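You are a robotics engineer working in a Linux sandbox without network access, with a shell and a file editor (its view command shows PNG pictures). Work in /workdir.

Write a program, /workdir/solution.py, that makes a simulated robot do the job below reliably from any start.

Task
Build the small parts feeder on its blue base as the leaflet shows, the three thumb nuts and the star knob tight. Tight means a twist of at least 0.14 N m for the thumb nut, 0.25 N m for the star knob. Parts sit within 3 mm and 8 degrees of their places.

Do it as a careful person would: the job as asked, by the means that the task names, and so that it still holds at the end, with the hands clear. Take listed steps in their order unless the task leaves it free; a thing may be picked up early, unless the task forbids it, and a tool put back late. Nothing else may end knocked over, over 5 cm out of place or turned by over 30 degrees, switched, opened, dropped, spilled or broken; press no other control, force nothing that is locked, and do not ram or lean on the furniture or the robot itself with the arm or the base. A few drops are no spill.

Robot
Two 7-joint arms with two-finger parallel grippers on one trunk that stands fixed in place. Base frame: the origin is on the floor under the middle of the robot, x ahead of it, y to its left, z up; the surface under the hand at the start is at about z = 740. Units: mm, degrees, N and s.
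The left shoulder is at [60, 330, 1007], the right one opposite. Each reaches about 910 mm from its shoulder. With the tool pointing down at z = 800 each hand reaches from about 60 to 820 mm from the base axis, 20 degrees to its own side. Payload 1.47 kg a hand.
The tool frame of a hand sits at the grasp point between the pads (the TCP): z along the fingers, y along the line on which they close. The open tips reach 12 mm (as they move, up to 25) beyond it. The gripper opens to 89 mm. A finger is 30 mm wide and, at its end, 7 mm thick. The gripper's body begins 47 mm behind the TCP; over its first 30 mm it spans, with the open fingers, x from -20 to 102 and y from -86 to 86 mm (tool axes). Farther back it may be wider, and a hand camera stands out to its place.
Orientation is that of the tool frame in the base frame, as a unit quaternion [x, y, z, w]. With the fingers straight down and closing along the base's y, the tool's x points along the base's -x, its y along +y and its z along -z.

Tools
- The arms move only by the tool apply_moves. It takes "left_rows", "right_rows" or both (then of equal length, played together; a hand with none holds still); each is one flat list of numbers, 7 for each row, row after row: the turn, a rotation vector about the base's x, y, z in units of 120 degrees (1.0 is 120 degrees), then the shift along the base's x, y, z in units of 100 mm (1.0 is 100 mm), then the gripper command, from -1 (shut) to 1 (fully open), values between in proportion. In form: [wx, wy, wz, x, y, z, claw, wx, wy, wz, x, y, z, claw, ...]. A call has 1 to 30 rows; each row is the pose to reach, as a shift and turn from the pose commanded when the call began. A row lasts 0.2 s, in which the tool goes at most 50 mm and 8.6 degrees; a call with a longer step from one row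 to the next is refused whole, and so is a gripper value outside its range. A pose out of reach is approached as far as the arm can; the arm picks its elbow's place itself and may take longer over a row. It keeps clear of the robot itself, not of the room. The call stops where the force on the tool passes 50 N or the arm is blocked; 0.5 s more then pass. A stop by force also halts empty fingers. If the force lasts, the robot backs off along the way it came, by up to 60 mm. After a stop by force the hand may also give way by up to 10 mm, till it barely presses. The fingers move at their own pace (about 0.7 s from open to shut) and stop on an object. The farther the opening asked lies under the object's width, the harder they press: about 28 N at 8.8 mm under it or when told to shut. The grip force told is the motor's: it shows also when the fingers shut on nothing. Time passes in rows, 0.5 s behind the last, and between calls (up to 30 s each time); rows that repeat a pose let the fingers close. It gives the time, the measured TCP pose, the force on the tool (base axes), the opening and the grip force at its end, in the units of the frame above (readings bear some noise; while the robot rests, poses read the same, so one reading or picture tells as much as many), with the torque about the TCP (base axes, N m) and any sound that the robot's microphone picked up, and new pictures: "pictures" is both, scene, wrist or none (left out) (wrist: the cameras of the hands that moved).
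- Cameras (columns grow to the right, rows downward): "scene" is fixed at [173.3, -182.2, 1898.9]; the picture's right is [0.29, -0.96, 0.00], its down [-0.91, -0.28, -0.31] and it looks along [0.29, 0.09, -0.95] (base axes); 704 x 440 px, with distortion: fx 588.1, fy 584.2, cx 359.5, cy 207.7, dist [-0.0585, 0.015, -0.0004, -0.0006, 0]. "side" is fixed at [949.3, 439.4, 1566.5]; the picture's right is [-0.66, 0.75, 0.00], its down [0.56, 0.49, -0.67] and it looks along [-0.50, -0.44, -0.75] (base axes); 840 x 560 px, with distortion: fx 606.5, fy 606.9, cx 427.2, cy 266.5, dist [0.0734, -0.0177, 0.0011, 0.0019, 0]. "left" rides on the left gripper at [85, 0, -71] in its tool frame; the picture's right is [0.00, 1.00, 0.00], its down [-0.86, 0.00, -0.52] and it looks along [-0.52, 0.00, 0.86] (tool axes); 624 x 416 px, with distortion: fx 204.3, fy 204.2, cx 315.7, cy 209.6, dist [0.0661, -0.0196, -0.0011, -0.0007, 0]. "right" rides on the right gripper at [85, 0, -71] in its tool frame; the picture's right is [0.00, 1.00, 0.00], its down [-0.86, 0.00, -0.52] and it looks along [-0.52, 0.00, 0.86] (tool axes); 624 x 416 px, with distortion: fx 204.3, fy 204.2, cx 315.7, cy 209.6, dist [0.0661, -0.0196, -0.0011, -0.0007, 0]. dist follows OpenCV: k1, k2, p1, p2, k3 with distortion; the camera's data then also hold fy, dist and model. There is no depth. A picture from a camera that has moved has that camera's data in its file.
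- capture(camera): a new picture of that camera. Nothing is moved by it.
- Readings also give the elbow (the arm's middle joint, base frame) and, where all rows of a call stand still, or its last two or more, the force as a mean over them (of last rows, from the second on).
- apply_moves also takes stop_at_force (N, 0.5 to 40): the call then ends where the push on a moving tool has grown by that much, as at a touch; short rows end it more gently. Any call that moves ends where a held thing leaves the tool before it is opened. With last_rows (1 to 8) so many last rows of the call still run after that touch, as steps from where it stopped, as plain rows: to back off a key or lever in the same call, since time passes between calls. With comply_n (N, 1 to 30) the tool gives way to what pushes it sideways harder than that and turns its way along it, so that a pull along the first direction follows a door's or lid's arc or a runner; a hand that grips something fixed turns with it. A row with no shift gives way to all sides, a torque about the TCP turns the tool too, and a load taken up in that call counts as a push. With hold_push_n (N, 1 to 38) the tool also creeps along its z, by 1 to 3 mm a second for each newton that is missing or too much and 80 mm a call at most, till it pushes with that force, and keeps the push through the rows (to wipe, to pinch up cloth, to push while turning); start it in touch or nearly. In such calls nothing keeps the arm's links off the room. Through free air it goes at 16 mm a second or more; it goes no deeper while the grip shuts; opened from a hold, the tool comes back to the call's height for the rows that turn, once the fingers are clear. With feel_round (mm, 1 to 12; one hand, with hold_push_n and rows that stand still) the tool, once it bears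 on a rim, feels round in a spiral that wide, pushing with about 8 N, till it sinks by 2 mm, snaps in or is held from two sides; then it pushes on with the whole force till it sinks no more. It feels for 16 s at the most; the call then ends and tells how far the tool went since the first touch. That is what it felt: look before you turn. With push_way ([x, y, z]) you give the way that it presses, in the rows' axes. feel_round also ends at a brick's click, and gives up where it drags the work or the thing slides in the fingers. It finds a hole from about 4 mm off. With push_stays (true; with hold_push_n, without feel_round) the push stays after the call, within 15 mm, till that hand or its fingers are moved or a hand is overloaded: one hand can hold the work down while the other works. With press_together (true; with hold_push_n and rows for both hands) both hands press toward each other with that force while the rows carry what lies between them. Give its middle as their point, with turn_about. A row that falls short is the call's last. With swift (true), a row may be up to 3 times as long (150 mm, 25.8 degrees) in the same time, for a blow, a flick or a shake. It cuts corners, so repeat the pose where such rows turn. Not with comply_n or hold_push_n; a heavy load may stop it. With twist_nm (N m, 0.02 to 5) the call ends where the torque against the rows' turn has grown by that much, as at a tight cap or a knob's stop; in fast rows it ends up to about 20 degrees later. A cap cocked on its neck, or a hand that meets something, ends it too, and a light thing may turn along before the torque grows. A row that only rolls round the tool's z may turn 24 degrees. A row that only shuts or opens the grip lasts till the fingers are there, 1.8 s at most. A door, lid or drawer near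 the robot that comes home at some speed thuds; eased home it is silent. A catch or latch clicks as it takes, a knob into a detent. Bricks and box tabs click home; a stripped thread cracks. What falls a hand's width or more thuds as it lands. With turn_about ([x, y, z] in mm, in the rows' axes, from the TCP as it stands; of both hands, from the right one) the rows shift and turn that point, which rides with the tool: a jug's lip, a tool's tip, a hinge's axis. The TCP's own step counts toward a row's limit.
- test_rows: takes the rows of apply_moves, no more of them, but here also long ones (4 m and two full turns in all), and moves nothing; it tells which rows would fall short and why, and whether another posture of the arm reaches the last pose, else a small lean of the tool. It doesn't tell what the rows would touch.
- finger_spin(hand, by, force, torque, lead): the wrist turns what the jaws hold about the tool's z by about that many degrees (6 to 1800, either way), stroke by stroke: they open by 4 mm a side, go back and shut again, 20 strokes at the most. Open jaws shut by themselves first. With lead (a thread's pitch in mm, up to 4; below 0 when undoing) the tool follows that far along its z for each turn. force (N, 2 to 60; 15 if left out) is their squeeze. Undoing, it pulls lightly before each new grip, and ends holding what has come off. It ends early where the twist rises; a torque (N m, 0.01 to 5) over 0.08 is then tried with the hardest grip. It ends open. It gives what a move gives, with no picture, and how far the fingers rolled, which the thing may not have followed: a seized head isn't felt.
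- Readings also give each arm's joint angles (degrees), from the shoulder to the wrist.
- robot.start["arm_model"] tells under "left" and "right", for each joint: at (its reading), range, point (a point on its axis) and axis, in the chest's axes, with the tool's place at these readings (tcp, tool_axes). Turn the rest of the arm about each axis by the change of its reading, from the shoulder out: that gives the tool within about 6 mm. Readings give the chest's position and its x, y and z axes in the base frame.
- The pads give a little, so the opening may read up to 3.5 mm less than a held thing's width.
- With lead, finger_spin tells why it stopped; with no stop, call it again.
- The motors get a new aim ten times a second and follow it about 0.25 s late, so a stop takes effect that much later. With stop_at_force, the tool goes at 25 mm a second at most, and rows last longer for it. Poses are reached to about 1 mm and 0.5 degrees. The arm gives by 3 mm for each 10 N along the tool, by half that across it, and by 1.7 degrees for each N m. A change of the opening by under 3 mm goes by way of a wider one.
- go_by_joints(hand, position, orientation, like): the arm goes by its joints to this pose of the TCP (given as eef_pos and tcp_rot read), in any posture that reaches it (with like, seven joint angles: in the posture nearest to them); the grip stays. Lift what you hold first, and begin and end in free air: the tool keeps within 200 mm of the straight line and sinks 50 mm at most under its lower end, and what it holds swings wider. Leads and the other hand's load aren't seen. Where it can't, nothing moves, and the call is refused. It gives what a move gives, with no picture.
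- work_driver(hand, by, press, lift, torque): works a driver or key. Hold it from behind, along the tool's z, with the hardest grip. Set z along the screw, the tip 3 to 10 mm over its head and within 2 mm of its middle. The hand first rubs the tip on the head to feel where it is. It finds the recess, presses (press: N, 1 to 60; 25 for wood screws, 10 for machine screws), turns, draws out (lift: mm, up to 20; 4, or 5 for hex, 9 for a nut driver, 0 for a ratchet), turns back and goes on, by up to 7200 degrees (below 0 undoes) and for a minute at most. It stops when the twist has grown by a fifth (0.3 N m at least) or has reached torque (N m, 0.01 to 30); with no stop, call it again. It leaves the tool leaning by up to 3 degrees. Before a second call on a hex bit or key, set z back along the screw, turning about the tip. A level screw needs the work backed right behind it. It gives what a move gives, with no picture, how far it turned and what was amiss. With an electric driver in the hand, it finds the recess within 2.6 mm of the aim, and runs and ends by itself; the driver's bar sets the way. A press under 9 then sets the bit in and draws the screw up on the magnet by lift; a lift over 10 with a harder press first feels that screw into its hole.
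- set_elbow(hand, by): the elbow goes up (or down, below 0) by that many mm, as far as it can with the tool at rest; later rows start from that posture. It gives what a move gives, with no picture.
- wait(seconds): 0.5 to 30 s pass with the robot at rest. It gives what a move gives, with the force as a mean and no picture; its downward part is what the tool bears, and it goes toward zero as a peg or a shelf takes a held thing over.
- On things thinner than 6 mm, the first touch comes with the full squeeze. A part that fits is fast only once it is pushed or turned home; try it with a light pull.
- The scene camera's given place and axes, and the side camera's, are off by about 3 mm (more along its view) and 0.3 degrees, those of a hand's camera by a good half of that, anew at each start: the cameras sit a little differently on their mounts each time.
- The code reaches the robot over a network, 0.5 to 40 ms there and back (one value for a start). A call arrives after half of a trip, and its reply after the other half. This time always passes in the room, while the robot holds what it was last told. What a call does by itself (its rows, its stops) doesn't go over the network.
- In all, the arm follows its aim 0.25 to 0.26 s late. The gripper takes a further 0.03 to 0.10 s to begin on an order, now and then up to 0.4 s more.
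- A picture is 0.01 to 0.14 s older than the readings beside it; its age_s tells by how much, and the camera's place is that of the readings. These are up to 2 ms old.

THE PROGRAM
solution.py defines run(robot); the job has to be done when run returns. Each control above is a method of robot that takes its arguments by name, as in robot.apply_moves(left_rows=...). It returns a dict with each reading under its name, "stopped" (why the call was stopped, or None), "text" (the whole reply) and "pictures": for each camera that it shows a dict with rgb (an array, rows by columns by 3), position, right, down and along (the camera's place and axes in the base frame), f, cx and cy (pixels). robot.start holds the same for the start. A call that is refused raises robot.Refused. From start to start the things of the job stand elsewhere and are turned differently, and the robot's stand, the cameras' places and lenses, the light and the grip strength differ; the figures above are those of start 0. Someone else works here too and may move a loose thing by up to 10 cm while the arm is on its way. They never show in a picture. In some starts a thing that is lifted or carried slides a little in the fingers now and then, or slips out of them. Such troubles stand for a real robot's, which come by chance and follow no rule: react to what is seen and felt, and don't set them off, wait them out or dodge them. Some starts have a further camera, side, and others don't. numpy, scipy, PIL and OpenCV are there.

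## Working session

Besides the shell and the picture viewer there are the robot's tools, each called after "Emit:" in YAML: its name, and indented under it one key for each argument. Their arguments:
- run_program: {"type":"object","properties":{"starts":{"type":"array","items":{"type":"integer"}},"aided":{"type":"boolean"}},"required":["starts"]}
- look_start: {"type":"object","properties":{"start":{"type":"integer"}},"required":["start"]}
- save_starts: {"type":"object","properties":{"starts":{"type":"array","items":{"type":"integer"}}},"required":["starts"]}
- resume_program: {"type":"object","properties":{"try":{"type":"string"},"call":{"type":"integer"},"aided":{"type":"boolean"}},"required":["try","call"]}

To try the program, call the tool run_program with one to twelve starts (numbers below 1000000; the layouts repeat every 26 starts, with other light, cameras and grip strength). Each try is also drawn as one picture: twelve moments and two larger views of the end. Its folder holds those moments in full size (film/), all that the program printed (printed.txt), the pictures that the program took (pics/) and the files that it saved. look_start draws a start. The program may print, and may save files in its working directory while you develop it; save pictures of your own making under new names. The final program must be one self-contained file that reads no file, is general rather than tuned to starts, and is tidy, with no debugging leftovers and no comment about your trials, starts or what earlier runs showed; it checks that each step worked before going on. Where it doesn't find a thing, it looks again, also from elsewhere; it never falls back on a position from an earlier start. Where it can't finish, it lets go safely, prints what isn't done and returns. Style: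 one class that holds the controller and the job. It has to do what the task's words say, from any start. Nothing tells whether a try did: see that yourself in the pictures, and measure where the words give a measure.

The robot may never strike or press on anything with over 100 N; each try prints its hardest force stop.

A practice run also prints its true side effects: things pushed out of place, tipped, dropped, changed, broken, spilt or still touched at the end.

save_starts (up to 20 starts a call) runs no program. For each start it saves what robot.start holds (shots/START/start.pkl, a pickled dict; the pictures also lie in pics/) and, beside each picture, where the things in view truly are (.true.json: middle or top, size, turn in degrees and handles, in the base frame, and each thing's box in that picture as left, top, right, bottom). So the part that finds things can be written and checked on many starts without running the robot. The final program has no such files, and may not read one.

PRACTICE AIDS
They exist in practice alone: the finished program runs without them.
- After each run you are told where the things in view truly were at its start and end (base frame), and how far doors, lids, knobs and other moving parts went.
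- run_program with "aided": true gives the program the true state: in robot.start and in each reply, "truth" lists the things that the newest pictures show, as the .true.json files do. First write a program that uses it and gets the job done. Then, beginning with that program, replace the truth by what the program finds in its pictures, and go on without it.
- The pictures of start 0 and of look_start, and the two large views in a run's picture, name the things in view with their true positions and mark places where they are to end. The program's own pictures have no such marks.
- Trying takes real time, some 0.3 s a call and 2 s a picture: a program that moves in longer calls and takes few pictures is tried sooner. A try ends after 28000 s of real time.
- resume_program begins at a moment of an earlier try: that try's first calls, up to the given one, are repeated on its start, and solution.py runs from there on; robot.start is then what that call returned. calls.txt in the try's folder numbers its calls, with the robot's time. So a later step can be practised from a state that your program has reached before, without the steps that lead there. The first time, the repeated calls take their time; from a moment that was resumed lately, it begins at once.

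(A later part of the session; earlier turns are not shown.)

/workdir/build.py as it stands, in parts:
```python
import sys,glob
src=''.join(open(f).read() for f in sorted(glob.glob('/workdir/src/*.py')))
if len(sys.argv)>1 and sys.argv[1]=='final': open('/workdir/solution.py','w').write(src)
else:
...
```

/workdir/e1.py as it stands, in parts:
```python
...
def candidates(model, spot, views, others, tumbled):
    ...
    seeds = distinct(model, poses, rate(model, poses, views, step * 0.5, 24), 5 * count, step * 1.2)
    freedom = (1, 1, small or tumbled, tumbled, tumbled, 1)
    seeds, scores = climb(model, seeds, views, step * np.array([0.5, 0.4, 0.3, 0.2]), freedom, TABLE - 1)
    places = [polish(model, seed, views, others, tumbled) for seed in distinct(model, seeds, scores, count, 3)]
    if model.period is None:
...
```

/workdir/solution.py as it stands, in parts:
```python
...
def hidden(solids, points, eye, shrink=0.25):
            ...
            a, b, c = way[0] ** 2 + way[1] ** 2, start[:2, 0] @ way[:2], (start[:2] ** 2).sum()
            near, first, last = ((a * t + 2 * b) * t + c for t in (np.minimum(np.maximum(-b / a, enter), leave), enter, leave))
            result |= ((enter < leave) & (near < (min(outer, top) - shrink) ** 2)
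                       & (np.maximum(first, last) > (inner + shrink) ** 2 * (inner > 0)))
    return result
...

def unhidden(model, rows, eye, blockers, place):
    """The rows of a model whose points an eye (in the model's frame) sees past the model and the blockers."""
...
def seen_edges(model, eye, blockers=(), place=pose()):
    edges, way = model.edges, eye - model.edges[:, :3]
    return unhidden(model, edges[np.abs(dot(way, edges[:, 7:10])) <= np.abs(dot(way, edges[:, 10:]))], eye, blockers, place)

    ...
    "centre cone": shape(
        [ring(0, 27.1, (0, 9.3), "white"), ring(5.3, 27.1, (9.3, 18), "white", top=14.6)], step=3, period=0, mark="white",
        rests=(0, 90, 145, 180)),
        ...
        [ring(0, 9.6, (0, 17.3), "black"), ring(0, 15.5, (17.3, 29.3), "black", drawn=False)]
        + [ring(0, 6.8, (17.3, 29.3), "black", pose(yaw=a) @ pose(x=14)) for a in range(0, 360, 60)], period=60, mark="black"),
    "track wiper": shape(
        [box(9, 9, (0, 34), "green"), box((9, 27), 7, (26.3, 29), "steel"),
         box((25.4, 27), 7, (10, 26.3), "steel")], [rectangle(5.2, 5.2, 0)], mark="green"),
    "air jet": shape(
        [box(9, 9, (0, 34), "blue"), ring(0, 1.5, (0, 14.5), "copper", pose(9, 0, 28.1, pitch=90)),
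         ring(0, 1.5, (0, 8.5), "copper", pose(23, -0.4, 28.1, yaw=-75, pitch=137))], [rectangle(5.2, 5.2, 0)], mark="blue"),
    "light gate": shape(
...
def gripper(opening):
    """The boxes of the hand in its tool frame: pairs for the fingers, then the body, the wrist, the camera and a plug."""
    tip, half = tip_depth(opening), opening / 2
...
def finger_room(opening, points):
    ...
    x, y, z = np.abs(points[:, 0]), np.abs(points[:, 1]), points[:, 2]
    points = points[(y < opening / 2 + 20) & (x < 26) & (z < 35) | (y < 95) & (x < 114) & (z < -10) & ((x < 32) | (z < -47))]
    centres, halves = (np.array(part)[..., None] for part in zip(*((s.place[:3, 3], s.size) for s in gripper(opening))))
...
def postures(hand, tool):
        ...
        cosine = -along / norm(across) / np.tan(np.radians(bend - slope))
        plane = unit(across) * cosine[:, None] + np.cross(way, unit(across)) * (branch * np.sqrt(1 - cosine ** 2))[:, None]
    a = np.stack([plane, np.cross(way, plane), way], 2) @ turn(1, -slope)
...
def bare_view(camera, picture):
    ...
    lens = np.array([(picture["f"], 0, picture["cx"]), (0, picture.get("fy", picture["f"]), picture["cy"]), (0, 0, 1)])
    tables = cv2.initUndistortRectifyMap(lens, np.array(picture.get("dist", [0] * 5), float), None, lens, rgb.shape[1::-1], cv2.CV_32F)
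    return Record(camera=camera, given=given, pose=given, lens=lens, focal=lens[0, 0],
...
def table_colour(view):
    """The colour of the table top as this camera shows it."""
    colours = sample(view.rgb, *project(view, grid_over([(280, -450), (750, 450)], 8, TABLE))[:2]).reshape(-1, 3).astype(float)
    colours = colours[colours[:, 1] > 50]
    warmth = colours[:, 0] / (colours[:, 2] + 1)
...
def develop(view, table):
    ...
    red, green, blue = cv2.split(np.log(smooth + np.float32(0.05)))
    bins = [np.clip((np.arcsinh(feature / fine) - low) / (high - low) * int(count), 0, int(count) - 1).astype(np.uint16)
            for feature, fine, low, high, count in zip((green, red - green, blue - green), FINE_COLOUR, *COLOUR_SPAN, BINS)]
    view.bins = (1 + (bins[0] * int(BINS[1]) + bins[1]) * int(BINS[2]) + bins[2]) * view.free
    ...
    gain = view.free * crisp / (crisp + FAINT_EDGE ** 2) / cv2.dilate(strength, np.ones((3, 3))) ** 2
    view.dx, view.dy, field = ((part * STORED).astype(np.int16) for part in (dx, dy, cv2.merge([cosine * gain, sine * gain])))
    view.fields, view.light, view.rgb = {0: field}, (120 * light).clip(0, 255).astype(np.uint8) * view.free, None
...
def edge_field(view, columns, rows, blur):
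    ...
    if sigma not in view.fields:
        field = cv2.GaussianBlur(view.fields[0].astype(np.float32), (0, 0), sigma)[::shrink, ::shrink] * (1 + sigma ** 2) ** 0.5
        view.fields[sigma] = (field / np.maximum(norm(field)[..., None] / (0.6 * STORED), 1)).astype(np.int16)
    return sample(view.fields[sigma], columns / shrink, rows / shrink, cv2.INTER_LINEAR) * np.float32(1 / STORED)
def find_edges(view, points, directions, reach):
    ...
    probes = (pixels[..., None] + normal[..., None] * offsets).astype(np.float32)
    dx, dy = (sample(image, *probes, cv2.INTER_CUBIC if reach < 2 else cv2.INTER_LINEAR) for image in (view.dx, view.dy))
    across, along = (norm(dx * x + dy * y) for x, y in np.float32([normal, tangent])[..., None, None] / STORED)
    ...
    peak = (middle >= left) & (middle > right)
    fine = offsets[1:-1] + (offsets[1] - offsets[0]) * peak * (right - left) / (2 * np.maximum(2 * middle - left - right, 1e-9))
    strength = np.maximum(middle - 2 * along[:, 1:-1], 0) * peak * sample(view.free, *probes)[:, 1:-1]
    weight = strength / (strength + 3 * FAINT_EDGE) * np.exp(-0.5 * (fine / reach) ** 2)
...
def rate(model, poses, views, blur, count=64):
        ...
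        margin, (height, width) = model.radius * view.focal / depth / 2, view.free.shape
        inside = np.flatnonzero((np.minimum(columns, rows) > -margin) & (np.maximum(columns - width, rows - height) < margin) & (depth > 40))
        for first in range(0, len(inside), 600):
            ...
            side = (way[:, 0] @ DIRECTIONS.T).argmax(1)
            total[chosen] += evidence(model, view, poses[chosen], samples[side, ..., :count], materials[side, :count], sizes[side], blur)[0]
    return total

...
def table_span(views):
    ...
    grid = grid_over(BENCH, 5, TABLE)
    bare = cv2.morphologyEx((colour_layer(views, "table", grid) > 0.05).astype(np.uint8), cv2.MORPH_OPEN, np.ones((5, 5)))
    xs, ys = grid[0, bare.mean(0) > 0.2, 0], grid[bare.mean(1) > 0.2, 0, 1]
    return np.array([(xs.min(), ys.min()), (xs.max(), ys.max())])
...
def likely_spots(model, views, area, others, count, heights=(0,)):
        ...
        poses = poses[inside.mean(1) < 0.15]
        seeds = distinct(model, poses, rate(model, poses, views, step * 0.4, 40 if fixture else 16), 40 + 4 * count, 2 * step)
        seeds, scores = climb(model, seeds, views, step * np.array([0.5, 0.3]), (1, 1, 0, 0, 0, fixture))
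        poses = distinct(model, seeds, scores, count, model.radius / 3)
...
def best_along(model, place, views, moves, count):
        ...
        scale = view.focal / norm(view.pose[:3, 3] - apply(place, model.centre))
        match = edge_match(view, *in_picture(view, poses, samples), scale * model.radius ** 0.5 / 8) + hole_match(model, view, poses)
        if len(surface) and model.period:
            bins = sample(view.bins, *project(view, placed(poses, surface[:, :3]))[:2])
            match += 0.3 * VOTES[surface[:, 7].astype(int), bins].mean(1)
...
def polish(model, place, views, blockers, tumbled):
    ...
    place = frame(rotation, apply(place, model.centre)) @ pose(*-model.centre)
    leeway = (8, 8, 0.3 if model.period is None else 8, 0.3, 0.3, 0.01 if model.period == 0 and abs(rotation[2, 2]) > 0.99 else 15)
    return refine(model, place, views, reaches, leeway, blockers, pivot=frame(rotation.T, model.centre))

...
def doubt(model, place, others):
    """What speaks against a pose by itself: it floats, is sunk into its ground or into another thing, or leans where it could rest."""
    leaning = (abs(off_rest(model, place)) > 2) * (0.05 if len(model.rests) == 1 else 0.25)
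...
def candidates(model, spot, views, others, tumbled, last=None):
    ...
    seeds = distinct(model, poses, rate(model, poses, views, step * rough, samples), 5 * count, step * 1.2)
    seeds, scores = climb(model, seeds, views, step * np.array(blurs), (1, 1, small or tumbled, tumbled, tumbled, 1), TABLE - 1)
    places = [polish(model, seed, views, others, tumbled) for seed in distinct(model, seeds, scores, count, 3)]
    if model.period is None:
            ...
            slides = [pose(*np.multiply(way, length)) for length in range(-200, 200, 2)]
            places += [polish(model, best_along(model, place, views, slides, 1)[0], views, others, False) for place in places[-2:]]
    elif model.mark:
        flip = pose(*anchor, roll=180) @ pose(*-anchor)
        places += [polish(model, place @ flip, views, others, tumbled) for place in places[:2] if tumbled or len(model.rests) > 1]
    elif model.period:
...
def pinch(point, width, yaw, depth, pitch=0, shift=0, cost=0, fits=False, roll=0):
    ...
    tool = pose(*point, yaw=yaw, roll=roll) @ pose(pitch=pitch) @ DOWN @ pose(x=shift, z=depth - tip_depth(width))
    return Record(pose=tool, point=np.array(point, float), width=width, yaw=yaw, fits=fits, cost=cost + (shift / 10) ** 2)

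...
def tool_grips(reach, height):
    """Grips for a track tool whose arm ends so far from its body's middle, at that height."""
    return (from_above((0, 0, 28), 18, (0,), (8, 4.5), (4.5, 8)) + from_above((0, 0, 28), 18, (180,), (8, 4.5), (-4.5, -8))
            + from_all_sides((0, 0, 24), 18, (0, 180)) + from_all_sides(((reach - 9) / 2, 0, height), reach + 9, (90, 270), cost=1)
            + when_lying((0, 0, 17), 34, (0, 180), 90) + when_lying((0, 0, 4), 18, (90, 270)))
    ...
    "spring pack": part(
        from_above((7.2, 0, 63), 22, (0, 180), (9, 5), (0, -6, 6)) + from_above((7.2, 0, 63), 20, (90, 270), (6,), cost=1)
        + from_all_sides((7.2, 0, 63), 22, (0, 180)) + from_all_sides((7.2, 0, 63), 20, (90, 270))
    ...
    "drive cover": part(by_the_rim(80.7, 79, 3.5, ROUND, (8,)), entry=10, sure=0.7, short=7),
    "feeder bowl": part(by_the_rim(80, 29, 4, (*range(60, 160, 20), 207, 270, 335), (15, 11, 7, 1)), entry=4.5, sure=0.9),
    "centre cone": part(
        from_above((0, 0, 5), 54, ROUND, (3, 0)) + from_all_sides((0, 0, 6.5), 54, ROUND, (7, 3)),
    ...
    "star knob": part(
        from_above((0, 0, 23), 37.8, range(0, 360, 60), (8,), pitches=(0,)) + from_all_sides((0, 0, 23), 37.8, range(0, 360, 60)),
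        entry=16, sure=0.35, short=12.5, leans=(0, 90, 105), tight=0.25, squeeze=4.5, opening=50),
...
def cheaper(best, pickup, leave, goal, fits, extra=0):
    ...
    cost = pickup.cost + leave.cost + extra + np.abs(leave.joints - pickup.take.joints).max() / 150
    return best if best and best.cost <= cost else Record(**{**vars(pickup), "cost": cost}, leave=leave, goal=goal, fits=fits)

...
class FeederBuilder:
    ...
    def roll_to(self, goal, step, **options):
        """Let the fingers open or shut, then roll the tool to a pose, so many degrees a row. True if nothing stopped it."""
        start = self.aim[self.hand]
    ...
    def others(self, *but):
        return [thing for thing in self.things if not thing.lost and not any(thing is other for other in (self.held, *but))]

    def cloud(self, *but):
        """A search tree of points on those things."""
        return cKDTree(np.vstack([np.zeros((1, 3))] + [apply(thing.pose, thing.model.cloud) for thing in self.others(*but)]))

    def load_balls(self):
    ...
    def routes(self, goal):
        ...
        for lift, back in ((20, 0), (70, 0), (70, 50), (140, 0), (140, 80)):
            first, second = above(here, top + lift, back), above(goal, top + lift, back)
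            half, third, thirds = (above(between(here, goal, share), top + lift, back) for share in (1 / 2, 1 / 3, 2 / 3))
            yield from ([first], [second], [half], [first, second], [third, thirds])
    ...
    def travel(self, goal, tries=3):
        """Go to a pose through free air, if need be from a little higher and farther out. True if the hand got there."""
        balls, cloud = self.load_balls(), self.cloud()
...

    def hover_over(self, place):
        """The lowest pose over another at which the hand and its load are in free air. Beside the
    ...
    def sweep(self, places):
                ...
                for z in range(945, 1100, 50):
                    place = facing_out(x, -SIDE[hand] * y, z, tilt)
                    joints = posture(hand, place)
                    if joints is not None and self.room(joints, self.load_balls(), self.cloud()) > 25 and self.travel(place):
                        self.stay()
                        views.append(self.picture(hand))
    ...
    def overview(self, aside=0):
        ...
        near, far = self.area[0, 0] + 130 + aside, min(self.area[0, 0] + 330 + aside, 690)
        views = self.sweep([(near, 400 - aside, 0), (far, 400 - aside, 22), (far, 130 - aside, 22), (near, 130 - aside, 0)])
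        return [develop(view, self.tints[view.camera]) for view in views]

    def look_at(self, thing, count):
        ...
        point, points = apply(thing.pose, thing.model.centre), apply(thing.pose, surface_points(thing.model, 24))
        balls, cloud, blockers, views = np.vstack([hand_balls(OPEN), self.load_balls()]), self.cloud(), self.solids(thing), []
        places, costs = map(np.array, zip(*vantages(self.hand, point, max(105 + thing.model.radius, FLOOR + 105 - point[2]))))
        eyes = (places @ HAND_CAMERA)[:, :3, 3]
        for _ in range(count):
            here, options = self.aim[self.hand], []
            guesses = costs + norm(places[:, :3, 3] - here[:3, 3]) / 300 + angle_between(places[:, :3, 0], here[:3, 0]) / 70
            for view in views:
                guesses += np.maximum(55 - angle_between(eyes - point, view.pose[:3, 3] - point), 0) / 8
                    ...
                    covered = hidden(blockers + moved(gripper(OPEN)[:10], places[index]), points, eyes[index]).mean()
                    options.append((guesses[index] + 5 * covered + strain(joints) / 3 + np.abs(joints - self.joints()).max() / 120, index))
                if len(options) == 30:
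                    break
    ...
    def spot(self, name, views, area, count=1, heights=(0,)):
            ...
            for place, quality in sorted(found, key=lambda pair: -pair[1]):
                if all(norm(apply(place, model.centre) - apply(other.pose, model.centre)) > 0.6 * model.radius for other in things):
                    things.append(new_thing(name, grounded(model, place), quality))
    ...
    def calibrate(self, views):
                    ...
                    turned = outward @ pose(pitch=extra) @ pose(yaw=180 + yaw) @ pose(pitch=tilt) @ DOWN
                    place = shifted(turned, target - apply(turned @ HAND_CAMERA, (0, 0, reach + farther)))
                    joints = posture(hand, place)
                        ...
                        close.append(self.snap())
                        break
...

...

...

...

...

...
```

```bash
cd /workdir && cp solution.py before_wrap.py && cat > wrap.py <<'E'
import glob,re
F={f:open(f).read() for f in sorted(glob.glob('src/*.py'))}
def rep(a,b):
    hit=[f for f,s in F.items() if a in s]
    assert len(hit)==1 and F[hit[0]].count(a)==1,(a,hit)
    F[hit[0]]=F[hit[0]].replace(a,b)
def brk(left,right):
    "break between two fragments, aligned with the innermost open bracket"
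    a=left+' '+right
    f=[f for f,s in F.items() if a in s];assert len(f)==1 and F[f[0]].count(a)==1,(a,f)
    s=F[f[0]];i=s.index(a)+len(left);st=[];col=0
    j=s.rfind('\n\n',0,i)
    for ch in re.sub(r'"[^"\n]*"',lambda m:'x'*len(m.group()),s[j:i]):
        col=0 if ch=='\n' else col+1
        if ch in '([{': st.append(col)
        elif ch in ')]}' and st: st.pop()
        if ch=='\n' and st and prev in '([{': st[-1]=None
        prev=ch
    line=s[s.rfind('\n',0,i)+1:i];ind=st[-1] if st[-1] is not None else len(line)-len(line.lstrip())
    F[f[0]]=s[:i]+'\n'+' '*ind+s[i+1:]
brk('* t + c','for t in (np.minimum')
brk('edges[:, 10:]))],','eye, blockers, place)')
brk('"white", top=14.6)],','step=3')
brk('for a in range(0, 360, 60)],','period=60')
brk('pitch=137))],','[rectangle(5.2')
rep('The boxes of the hand in its tool frame: pairs for the fingers, then the body, the wrist, the camera and a plug.','The boxes of the hand in its tool frame: pairs for the fingers, then body, wrist, camera and plug.')
brk('(x < 26) & (z < 35)','| (y < 95)')
rep('plane = unit(across) * cosine[:, None] + np.cross(way, unit(across)) * (branch * np.sqrt(1 - cosine ** 2))[:, None]','plane = (unit(across) * cosine[:, None] + np.cross(way, unit(across)) * (branch * np.sqrt(1 - cosine ** 2))[:, None])')
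brk('cosine[:, None]','+ np.cross(way, unit(across))')
brk('float), None, lens,','rgb.shape[1::-1]')
rep('''    colours = sample(view.rgb, *project(view, grid_over([(280, -450), (750, 450)], 8, TABLE))[:2]).reshape(-1, 3).astype(float)
''','''    middle = grid_over([(280, -450), (750, 450)], 8, TABLE)
    colours = sample(view.rgb, *project(view, middle)[:2]).reshape(-1, 3).astype(float)
''')
rep('''    bins = [np.clip((np.arcsinh(feature''','''    features = green, red - green, blue - green
    bins = [np.clip((np.arcsinh(feature''')
rep('zip((green, red - green, blue - green), FINE','zip(features, FINE')
brk('.astype(np.int16)','for part in (dx, dy')
rep('''sigma)[::shrink, ::shrink] * (1 + sigma ** 2) ** 0.5
''','''sigma)
        field = field[::shrink, ::shrink] * (1 + sigma ** 2) ** 0.5
''')
brk('else cv2.INTER_LINEAR)','for image in (view.dx')
rep('''    fine = offsets[1:-1] + (offsets[1] - offsets[0]) * peak * (right - left) / (2 * np.maximum(2 * middle - left - right, 1e-9))
''','''    curvature = np.maximum(2 * middle - left - right, 1e-9)
    fine = offsets[1:-1] + (offsets[1] - offsets[0]) * peak * (right - left) / (2 * curvature)
''')
brk('(np.minimum(columns, rows) > -margin)','& (np.maximum')
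rep('''            total[chosen] += evidence(model, view, poses[chosen], samples[side, ..., :count], materials[side, :count], sizes[side], blur)[0]
''','''            seen = samples[side, ..., :count], materials[side, :count], sizes[side]
            total[chosen] += evidence(model, view, poses[chosen], *seen, blur)[0]
''')
rep('''    bare = cv2.morphologyEx((colour_layer(views, "table", grid) > 0.05).astype(np.uint8), cv2.MORPH_OPEN, np.ones((5, 5)))
''','''    bare = (colour_layer(views, "table", grid) > 0.05).astype(np.uint8)
    bare = cv2.morphologyEx(bare, cv2.MORPH_OPEN, np.ones((5, 5)))
''')
rep('''        seeds = distinct(model, poses, rate(model, poses, views, step * 0.4, 40 if fixture else 16), 40 + 4 * count, 2 * step)
''','''        scores = rate(model, poses, views, step * 0.4, 40 if fixture else 16)
        seeds = distinct(model, poses, scores, 40 + 4 * count, 2 * step)
''')
rep('''model.radius ** 0.5 / 8) + hole_match(model, view, poses)
''','''model.radius ** 0.5 / 8)
        match = match + hole_match(model, view, poses)
''')
rep('''    leeway = (8, 8, 0.3 if model.period is None else 8, 0.3, 0.3, 0.01 if model.period == 0 and abs(rotation[2, 2]) > 0.99 else 15)
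''','''    spin = 0.01 if model.period == 0 and abs(rotation[2, 2]) > 0.99 else 15
    leeway = (8, 8, 0.3 if model.period is None else 8, 0.3, 0.3, spin)
''')
rep('What speaks against a pose by itself: it floats, is sunk into its ground or into another thing, or leans where it could rest.','What speaks against a pose by itself: it floats, is sunk into something, or leans where it could rest.')
rep('''    seeds, scores = climb(model, seeds, views, step * np.array(blurs), (1, 1, small or tumbled, tumbled, tumbled, 1), TABLE - 1)
''','''    freedom = (1, 1, small or tumbled, tumbled, tumbled, 1)
    seeds, scores = climb(model, seeds, views, step * np.array(blurs), freedom, TABLE - 1)
''')
brk('views, others, False)','for place in places[-2:]')
brk('views, others, tumbled)','for place in places[:2]')
brk('yaw=yaw, fits=fits,','cost=cost')
brk('(8, 4.5), (4.5, 8))','+ from_above')
brk('18, (0, 180))','+ from_all_sides(((reach')
brk('(9, 5), (0, -6, 6))','+ from_above((7.2')
rep('''"feeder bowl": part(by_the_rim(80''','''"feeder bowl": part(
        by_the_rim(80''')
brk('(8,), pitches=(0,))','+ from_all_sides((0, 0, 23)')
rep('''    return best if best and best.cost <= cost else Record(''','''    if best and best.cost <= cost:
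        return best
    return Record(''')
rep('Let the fingers open or shut, then roll the tool to a pose, so many degrees a row. True if nothing stopped it.','Let the fingers open or shut, then roll to a pose, so many degrees a row. True if nothing stopped it.')
brk('for thing in self.things','if not thing.lost and not any')
rep('''        return cKDTree(np.vstack([np.zeros((1, 3))] + [apply(thing.pose, thing.model.cloud) for thing in self.others(*but)]))
''','''        clouds = [apply(thing.pose, thing.model.cloud) for thing in self.others(*but)]
        return cKDTree(np.vstack([np.zeros((1, 3))] + clouds))
''')
brk('top + lift, back)','for share in (1 / 2')
rep('Go to a pose through free air, if need be from a little higher and farther out. True if the hand got there.','Go to a pose through free air, if need be from a little higher and farther out. True on arrival.')
rep('''    def hover_over(self, place):''','''    def visit(self, place, margin):
        """Travel to a pose if it is in reach and leaves so much room. True on arrival."""
        joints = posture(self.hand, place)
        return joints is not None and self.room(joints, self.load_balls(), self.cloud()) > margin and self.travel(place)

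    def hover_over(self, place):''')
rep('''                    place = facing_out(x, -SIDE[hand] * y, z, tilt)
                    joints = posture(hand, place)
                    if joints is not None and self.room(joints, self.load_balls(), self.cloud()) > 25 and self.travel(place):
''','''                    if self.visit(facing_out(x, -SIDE[hand] * y, z, tilt), 25):
''')
rep('''                    place = shifted(turned, target - apply(turned @ HAND_CAMERA, (0, 0, reach + farther)))
                    joints = posture(hand, place)
                    if joints is not None and self.room(joints, self.load_balls(), self.cloud()) > 5 and self.travel(place):
''','''                    if self.visit(shifted(turned, target - apply(turned @ HAND_CAMERA, (0, 0, reach + farther))), 5):
''')
rep('''        views = self.sweep([(near, 400 - aside, 0), (far, 400 - aside, 22), (far, 130 - aside, 22), (near, 130 - aside, 0)])
''','''        outer, inner = 400 - aside, 130 - aside
        views = self.sweep([(near, outer, 0), (far, outer, 22), (far, inner, 22), (near, inner, 0)])
''')
rep('''        balls, cloud, blockers, views = np.vstack([hand_balls(OPEN), self.load_balls()]), self.cloud(), self.solids(thing), []
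        places, costs = map(np.array, zip(*vantages(self.hand, point, max(105 + thing.model.radius, FLOOR + 105 - point[2]))))
        eyes = (places @ HAND_CAMERA)[:, :3, 3]
''','''        balls, cloud, blockers = np.vstack([hand_balls(OPEN), self.load_balls()]), self.cloud(), self.solids(thing)
        reach = max(105 + thing.model.radius, FLOOR + 105 - point[2])
        places, costs = map(np.array, zip(*vantages(self.hand, point, reach)))
        eyes, views = (places @ HAND_CAMERA)[:, :3, 3], []
''')
rep('''here[:3, 3]) / 300 + angle_between(places''','''here[:3, 3]) / 300
            guesses += angle_between(places''')
rep('''                    options.append((guesses[index] + 5 * covered + strain(joints) / 3 + np.abs(joints - self.joints()).max() / 120, index))
''','''                    change = np.abs(joints - self.joints()).max()
                    options.append((guesses[index] + 5 * covered + strain(joints) / 3 + change / 120, index))
''')
rep('''                if all(norm(apply(place, model.centre) - apply(other.pose, model.centre)) > 0.6''','''                centre = apply(place, model.centre)
                if all(norm(centre - apply(other.pose, model.centre)) > 0.6''')
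brk('(20, 20, 0.1, 0.2, 0.2, 20),','mounts=self.mounts)')
rep("How well views agree with a thing's pose, and how much of it they show past the other things and more solids.","How well views agree with a thing's pose, and how much of it shows past the others and more solids.")
rep('''        model, views = thing.model, self.look_at(thing, 2 + (thing.lost or lean(thing.pose) > 9 or thing.name == "thumb nut"))
        place, thing.quality = find_at(model, apply(thing.pose, anchor_of(model)), views, self.solids(thing), thing.pose)
''','''        model, anchor = thing.model, apply(thing.pose, anchor_of(thing.model))
        views = self.look_at(thing, 2 + (thing.lost or lean(thing.pose) > 9 or thing.name == "thumb nut"))
        place, thing.quality = find_at(model, anchor, views, self.solids(thing), thing.pose)
''')
rep('''        back = np.array([0, 0, BACK_OFF])
''','''        back, up = np.array([0, 0, BACK_OFF]), tool[2, :3]
''')
rep('back - 25 * tool[2, :3], back - 60 * tool[2, :3]','back - 25 * up, back - 60 * up')
rep('points - height * tool[2, :3]','points - height * up')
rep('''        return Record(cost=min(options)[0], opening=min(options)[1], joints=joints, tool=tool, failed=failed) if options else None
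''','''        if not options:
            return None
        cost, opening = min(options)
        return Record(cost=cost, opening=opening, joints=joints, tool=tool, failed=failed)
''')
brk('own + (0, 0, BACK_OFF)])),','finger_room(grip.width + 7')
rep('''                        leave.cost += 300 / (10 + np.ptp(free_roll(move.hand, leave.joints, tool, thread["opening"], cloud)))
''','''                        low, high = free_roll(move.hand, leave.joints, tool, thread["opening"], cloud)
                        leave.cost += 300 / (10 + high - low)
''')
rep('Bare places on the table for a hand to put a thing, in reach of the hand nearest to the base; and their costs.','Bare places for a hand to put a thing, in reach of the hand nearest to the base; and their costs.')
rep('''        grid = grid_over(self.area + np.outer((1, -1), (1, 1)) * (35 + thing.model.radius / 2), 10, TABLE).reshape(-1, 3)
''','''        border = np.outer((1, -1), (1, 1)) * (35 + thing.model.radius / 2)
        grid = grid_over(self.area + border, 10, TABLE).reshape(-1, 3)
''')
brk('in self.releases(there, False)','for move in self.pickups(there')
rep('''                            best = cheaper(best, move, self.effort(move.hand, goal @ grip.pose, grip, cloud), goal, False, cost + toll)
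''','''                            leave = self.effort(move.hand, goal @ grip.pose, grip, cloud)
                            best = cheaper(best, move, leave, goal, False, cost + toll)
''')
brk('for slide in np.arange(-3, 20, 1.5)','for pitch in tilts')
rep('''        places = [fit(seed, 1.5, 0.3) for seed in [start, *distinct(model, trials, rate(model, trials, [view], 1), 5, 3)]]
''','''        seeds = [start, *distinct(model, trials, rate(model, trials, [view], 1), 5, 3)]
        places = [fit(seed, 1.5, 0.3) for seed in seeds]
''')
rep('''Start the held nut or knob on its thread and run it down stroke by stroke. Once it is snug, slow strokes with
        the hardest grip draw it tight; while the fingers slip, less margin is asked of each. True if it came to a stop.''','''Start the held nut or knob on its thread and run it down stroke by stroke. Once it is snug, slow
        strokes with the hardest grip draw it tight; while the fingers slip, less margin is asked of each.
        True if it came to a stop.''')
rep('f"The {thing.name} is as tight as the fingers can turn it; they slip at about the twist asked for."','f"The fingers slip on the {thing.name}; a twist of {tight} N m is not confirmed."')
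brk('lean(thing.pose) > 9,','norm(thing.pose[:3, 3] - seat[:3, 3])))')
for f,s in F.items(): open(f,'w').write(s)
E
python3 wrap.py && python3 build.py final && awk 'length>120{print FILENAME":"FNR": "$0}' src/*.py; diff before_wrap.py solution.py | grep '^>' | cut -c3- | head -150 | awk 'NR<=45'
```

```text
2183 lines
            near, first, last = ((a * t + 2 * b) * t + c
                                 for t in (np.minimum(np.maximum(-b / a, enter), leave), enter, leave))
    return unhidden(model, edges[np.abs(dot(way, edges[:, 7:10])) <= np.abs(dot(way, edges[:, 10:]))],
                    eye, blockers, place)
        [ring(0, 27.1, (0, 9.3), "white"), ring(5.3, 27.1, (9.3, 18), "white", top=14.6)],
        step=3, period=0, mark="white",
        + [ring(0, 6.8, (17.3, 29.3), "black", pose(yaw=a) @ pose(x=14)) for a in range(0, 360, 60)],
        period=60, mark="black"),
         ring(0, 1.5, (0, 8.5), "copper", pose(23, -0.4, 28.1, yaw=-75, pitch=137))],
         [rectangle(5.2, 5.2, 0)], mark="blue"),
    """The boxes of the hand in its tool frame: pairs for the fingers, then body, wrist, camera and plug."""
    points = points[(y < opening / 2 + 20) & (x < 26) & (z < 35)
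                    | (y < 95) & (x < 114) & (z < -10) & ((x < 32) | (z < -47))]
        plane = (unit(across) * cosine[:, None]
                 + np.cross(way, unit(across)) * (branch * np.sqrt(1 - cosine ** 2))[:, None])
    tables = cv2.initUndistortRectifyMap(lens, np.array(picture.get("dist", [0] * 5), float), None, lens,
                                         rgb.shape[1::-1], cv2.CV_32F)
    middle = grid_over([(280, -450), (750, 450)], 8, TABLE)
    colours = sample(view.rgb, *project(view, middle)[:2]).reshape(-1, 3).astype(float)
    features = green, red - green, blue - green
            for feature, fine, low, high, count in zip(features, FINE_COLOUR, *COLOUR_SPAN, BINS)]
    view.dx, view.dy, field = ((part * STORED).astype(np.int16)
                               for part in (dx, dy, cv2.merge([cosine * gain, sine * gain])))
        field = cv2.GaussianBlur(view.fields[0].astype(np.float32), (0, 0), sigma)
        field = field[::shrink, ::shrink] * (1 + sigma ** 2) ** 0.5
    dx, dy = (sample(image, *probes, cv2.INTER_CUBIC if reach < 2 else cv2.INTER_LINEAR)
              for image in (view.dx, view.dy))
    curvature = np.maximum(2 * middle - left - right, 1e-9)
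    fine = offsets[1:-1] + (offsets[1] - offsets[0]) * peak * (right - left) / (2 * curvature)
        inside = np.flatnonzero((np.minimum(columns, rows) > -margin)
                                & (np.maximum(columns - width, rows - height) < margin) & (depth > 40))
            seen = samples[side, ..., :count], materials[side, :count], sizes[side]
            total[chosen] += evidence(model, view, poses[chosen], *seen, blur)[0]
    bare = (colour_layer(views, "table", grid) > 0.05).astype(np.uint8)
    bare = cv2.morphologyEx(bare, cv2.MORPH_OPEN, np.ones((5, 5)))
        scores = rate(model, poses, views, step * 0.4, 40 if fixture else 16)
        seeds = distinct(model, poses, scores, 40 + 4 * count, 2 * step)
        match = edge_match(view, *in_picture(view, poses, samples), scale * model.radius ** 0.5 / 8)
        match = match + hole_match(model, view, poses)
    spin = 0.01 if model.period == 0 and abs(rotation[2, 2]) > 0.99 else 15
    leeway = (8, 8, 0.3 if model.period is None else 8, 0.3, 0.3, spin)
    """What speaks against a pose by itself: it floats, is sunk into something, or leans where it could rest."""
    freedom = (1, 1, small or tumbled, tumbled, tumbled, 1)
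    seeds, scores = climb(model, seeds, views, step * np.array(blurs), freedom, TABLE - 1)
            places += [polish(model, best_along(model, place, views, slides, 1)[0], views, others, False)
```

```bash
cd /workdir && export OMP_NUM_THREADS=1 OPENBLAS_NUM_THREADS=1 && python3 - <<'E'
from ed import *
sub('src/a_geometry.py','''pitch=137))],
         [rectangle''','''pitch=137))],
        [rectangle''')
sub('src/d_search.py','match = match + hole_match','match += hole_match')
E
python3 build.py && cat > replay.py <<'E'
# replay.py RUN: feeds logged replies to the current program until its calls differ
from lg import *
L=load(sys.argv[1])
class Stop(BaseException): pass
class Rb:
    class Refused(Exception): pass
    i=0
    def __getattr__(s,n):
        def f(**k):
            e=L[s.i]
            same=e['n']==n and set(k)==set(e['k']) and all(k[a]==e['k'][a] if isinstance(k[a],str) else np.shape(k[a])==np.shape(e['k'][a]) and np.allclose(k[a],e['k'][a],atol=0.05 if 'rows' not in a else 5e-4) for a in k)
            if not same:
                if n=='go_by_joints' and s.__dict__.setdefault('ref',{}).setdefault(s.i,0)<3 and f'#{s.i} REFUSED' in T: s.ref[s.i]+=1; raise s.Refused('x')
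                print('differs at',s.i,'of',len(L),n,str(k)[:200],e['n'],str(e['k'])[:200]);raise Stop
            s.i+=1;r=dict(e['r'])
            if n=='capture': r['pictures']={k['camera']:dict(e['pic'],rgb=rgb(e))}
            return r
        return f
T=open(f'runs/{sys.argv[1]}/trace.txt').read()
j=caps(L)[0]
r=Rb();st=L[j]['state']
k=j-3;r.i=k+1
r.start=dict(L[k]['r'],pictures={c:0 for c in st['mounts']})
b=FeederBuilder(r);b.aim['left']=PARK['left']
try: b.build()
except Stop: pass
E
(timeout 500 python3 replay.py 021_start86; timeout 200 python3 replay.py 021_start53) > o1.txt 2>&1 & timeout 500 python3 mock.py 67 63 > o2.txt 2>&1; wait; cat o1.txt o2.txt
```

```text
2183 lines
differs at 290 of 1178 apply_moves {'right_rows': [0.0, 0.0, 0.0, 0.0, 0.0, 0.0, -0.3932584269662921]} apply_moves {'right_rows': [0.0, 0.0, 0.0, 0.0, 0.0, 0.0, -0.39221140390650466]}
differs at 295 of 1089 apply_moves {'right_rows': [0.0, 0.0, 0.0, 0.0, 0.0, 0.0, -0.3932584269662921]} apply_moves {'right_rows': [0.0, 0.0, 0.0, 0.0, 0.0, 0.0, -0.39221140390650466]}
The thumb nut is tight at 0.196 N m.
The thumb nut is tight at 0.196 N m.
The thumb nut is tight at 0.196 N m.
The star knob is tight at 0.350 N m.
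67 t 848 calls 565 cpu 42 rests 2 failed 0 open 0
The thumb nut is tight at 0.196 N m.
The thumb nut is tight at 0.196 N m.
The thumb nut is tight at 0.196 N m.
The star knob is tight at 0.350 N m.
63 t 822 calls 555 cpu 40 rests 2 failed 0 open 0
```

```bash
cd /workdir && python3 build.py final && cp solution.py final_023.py
```

```text
2183 lines
```

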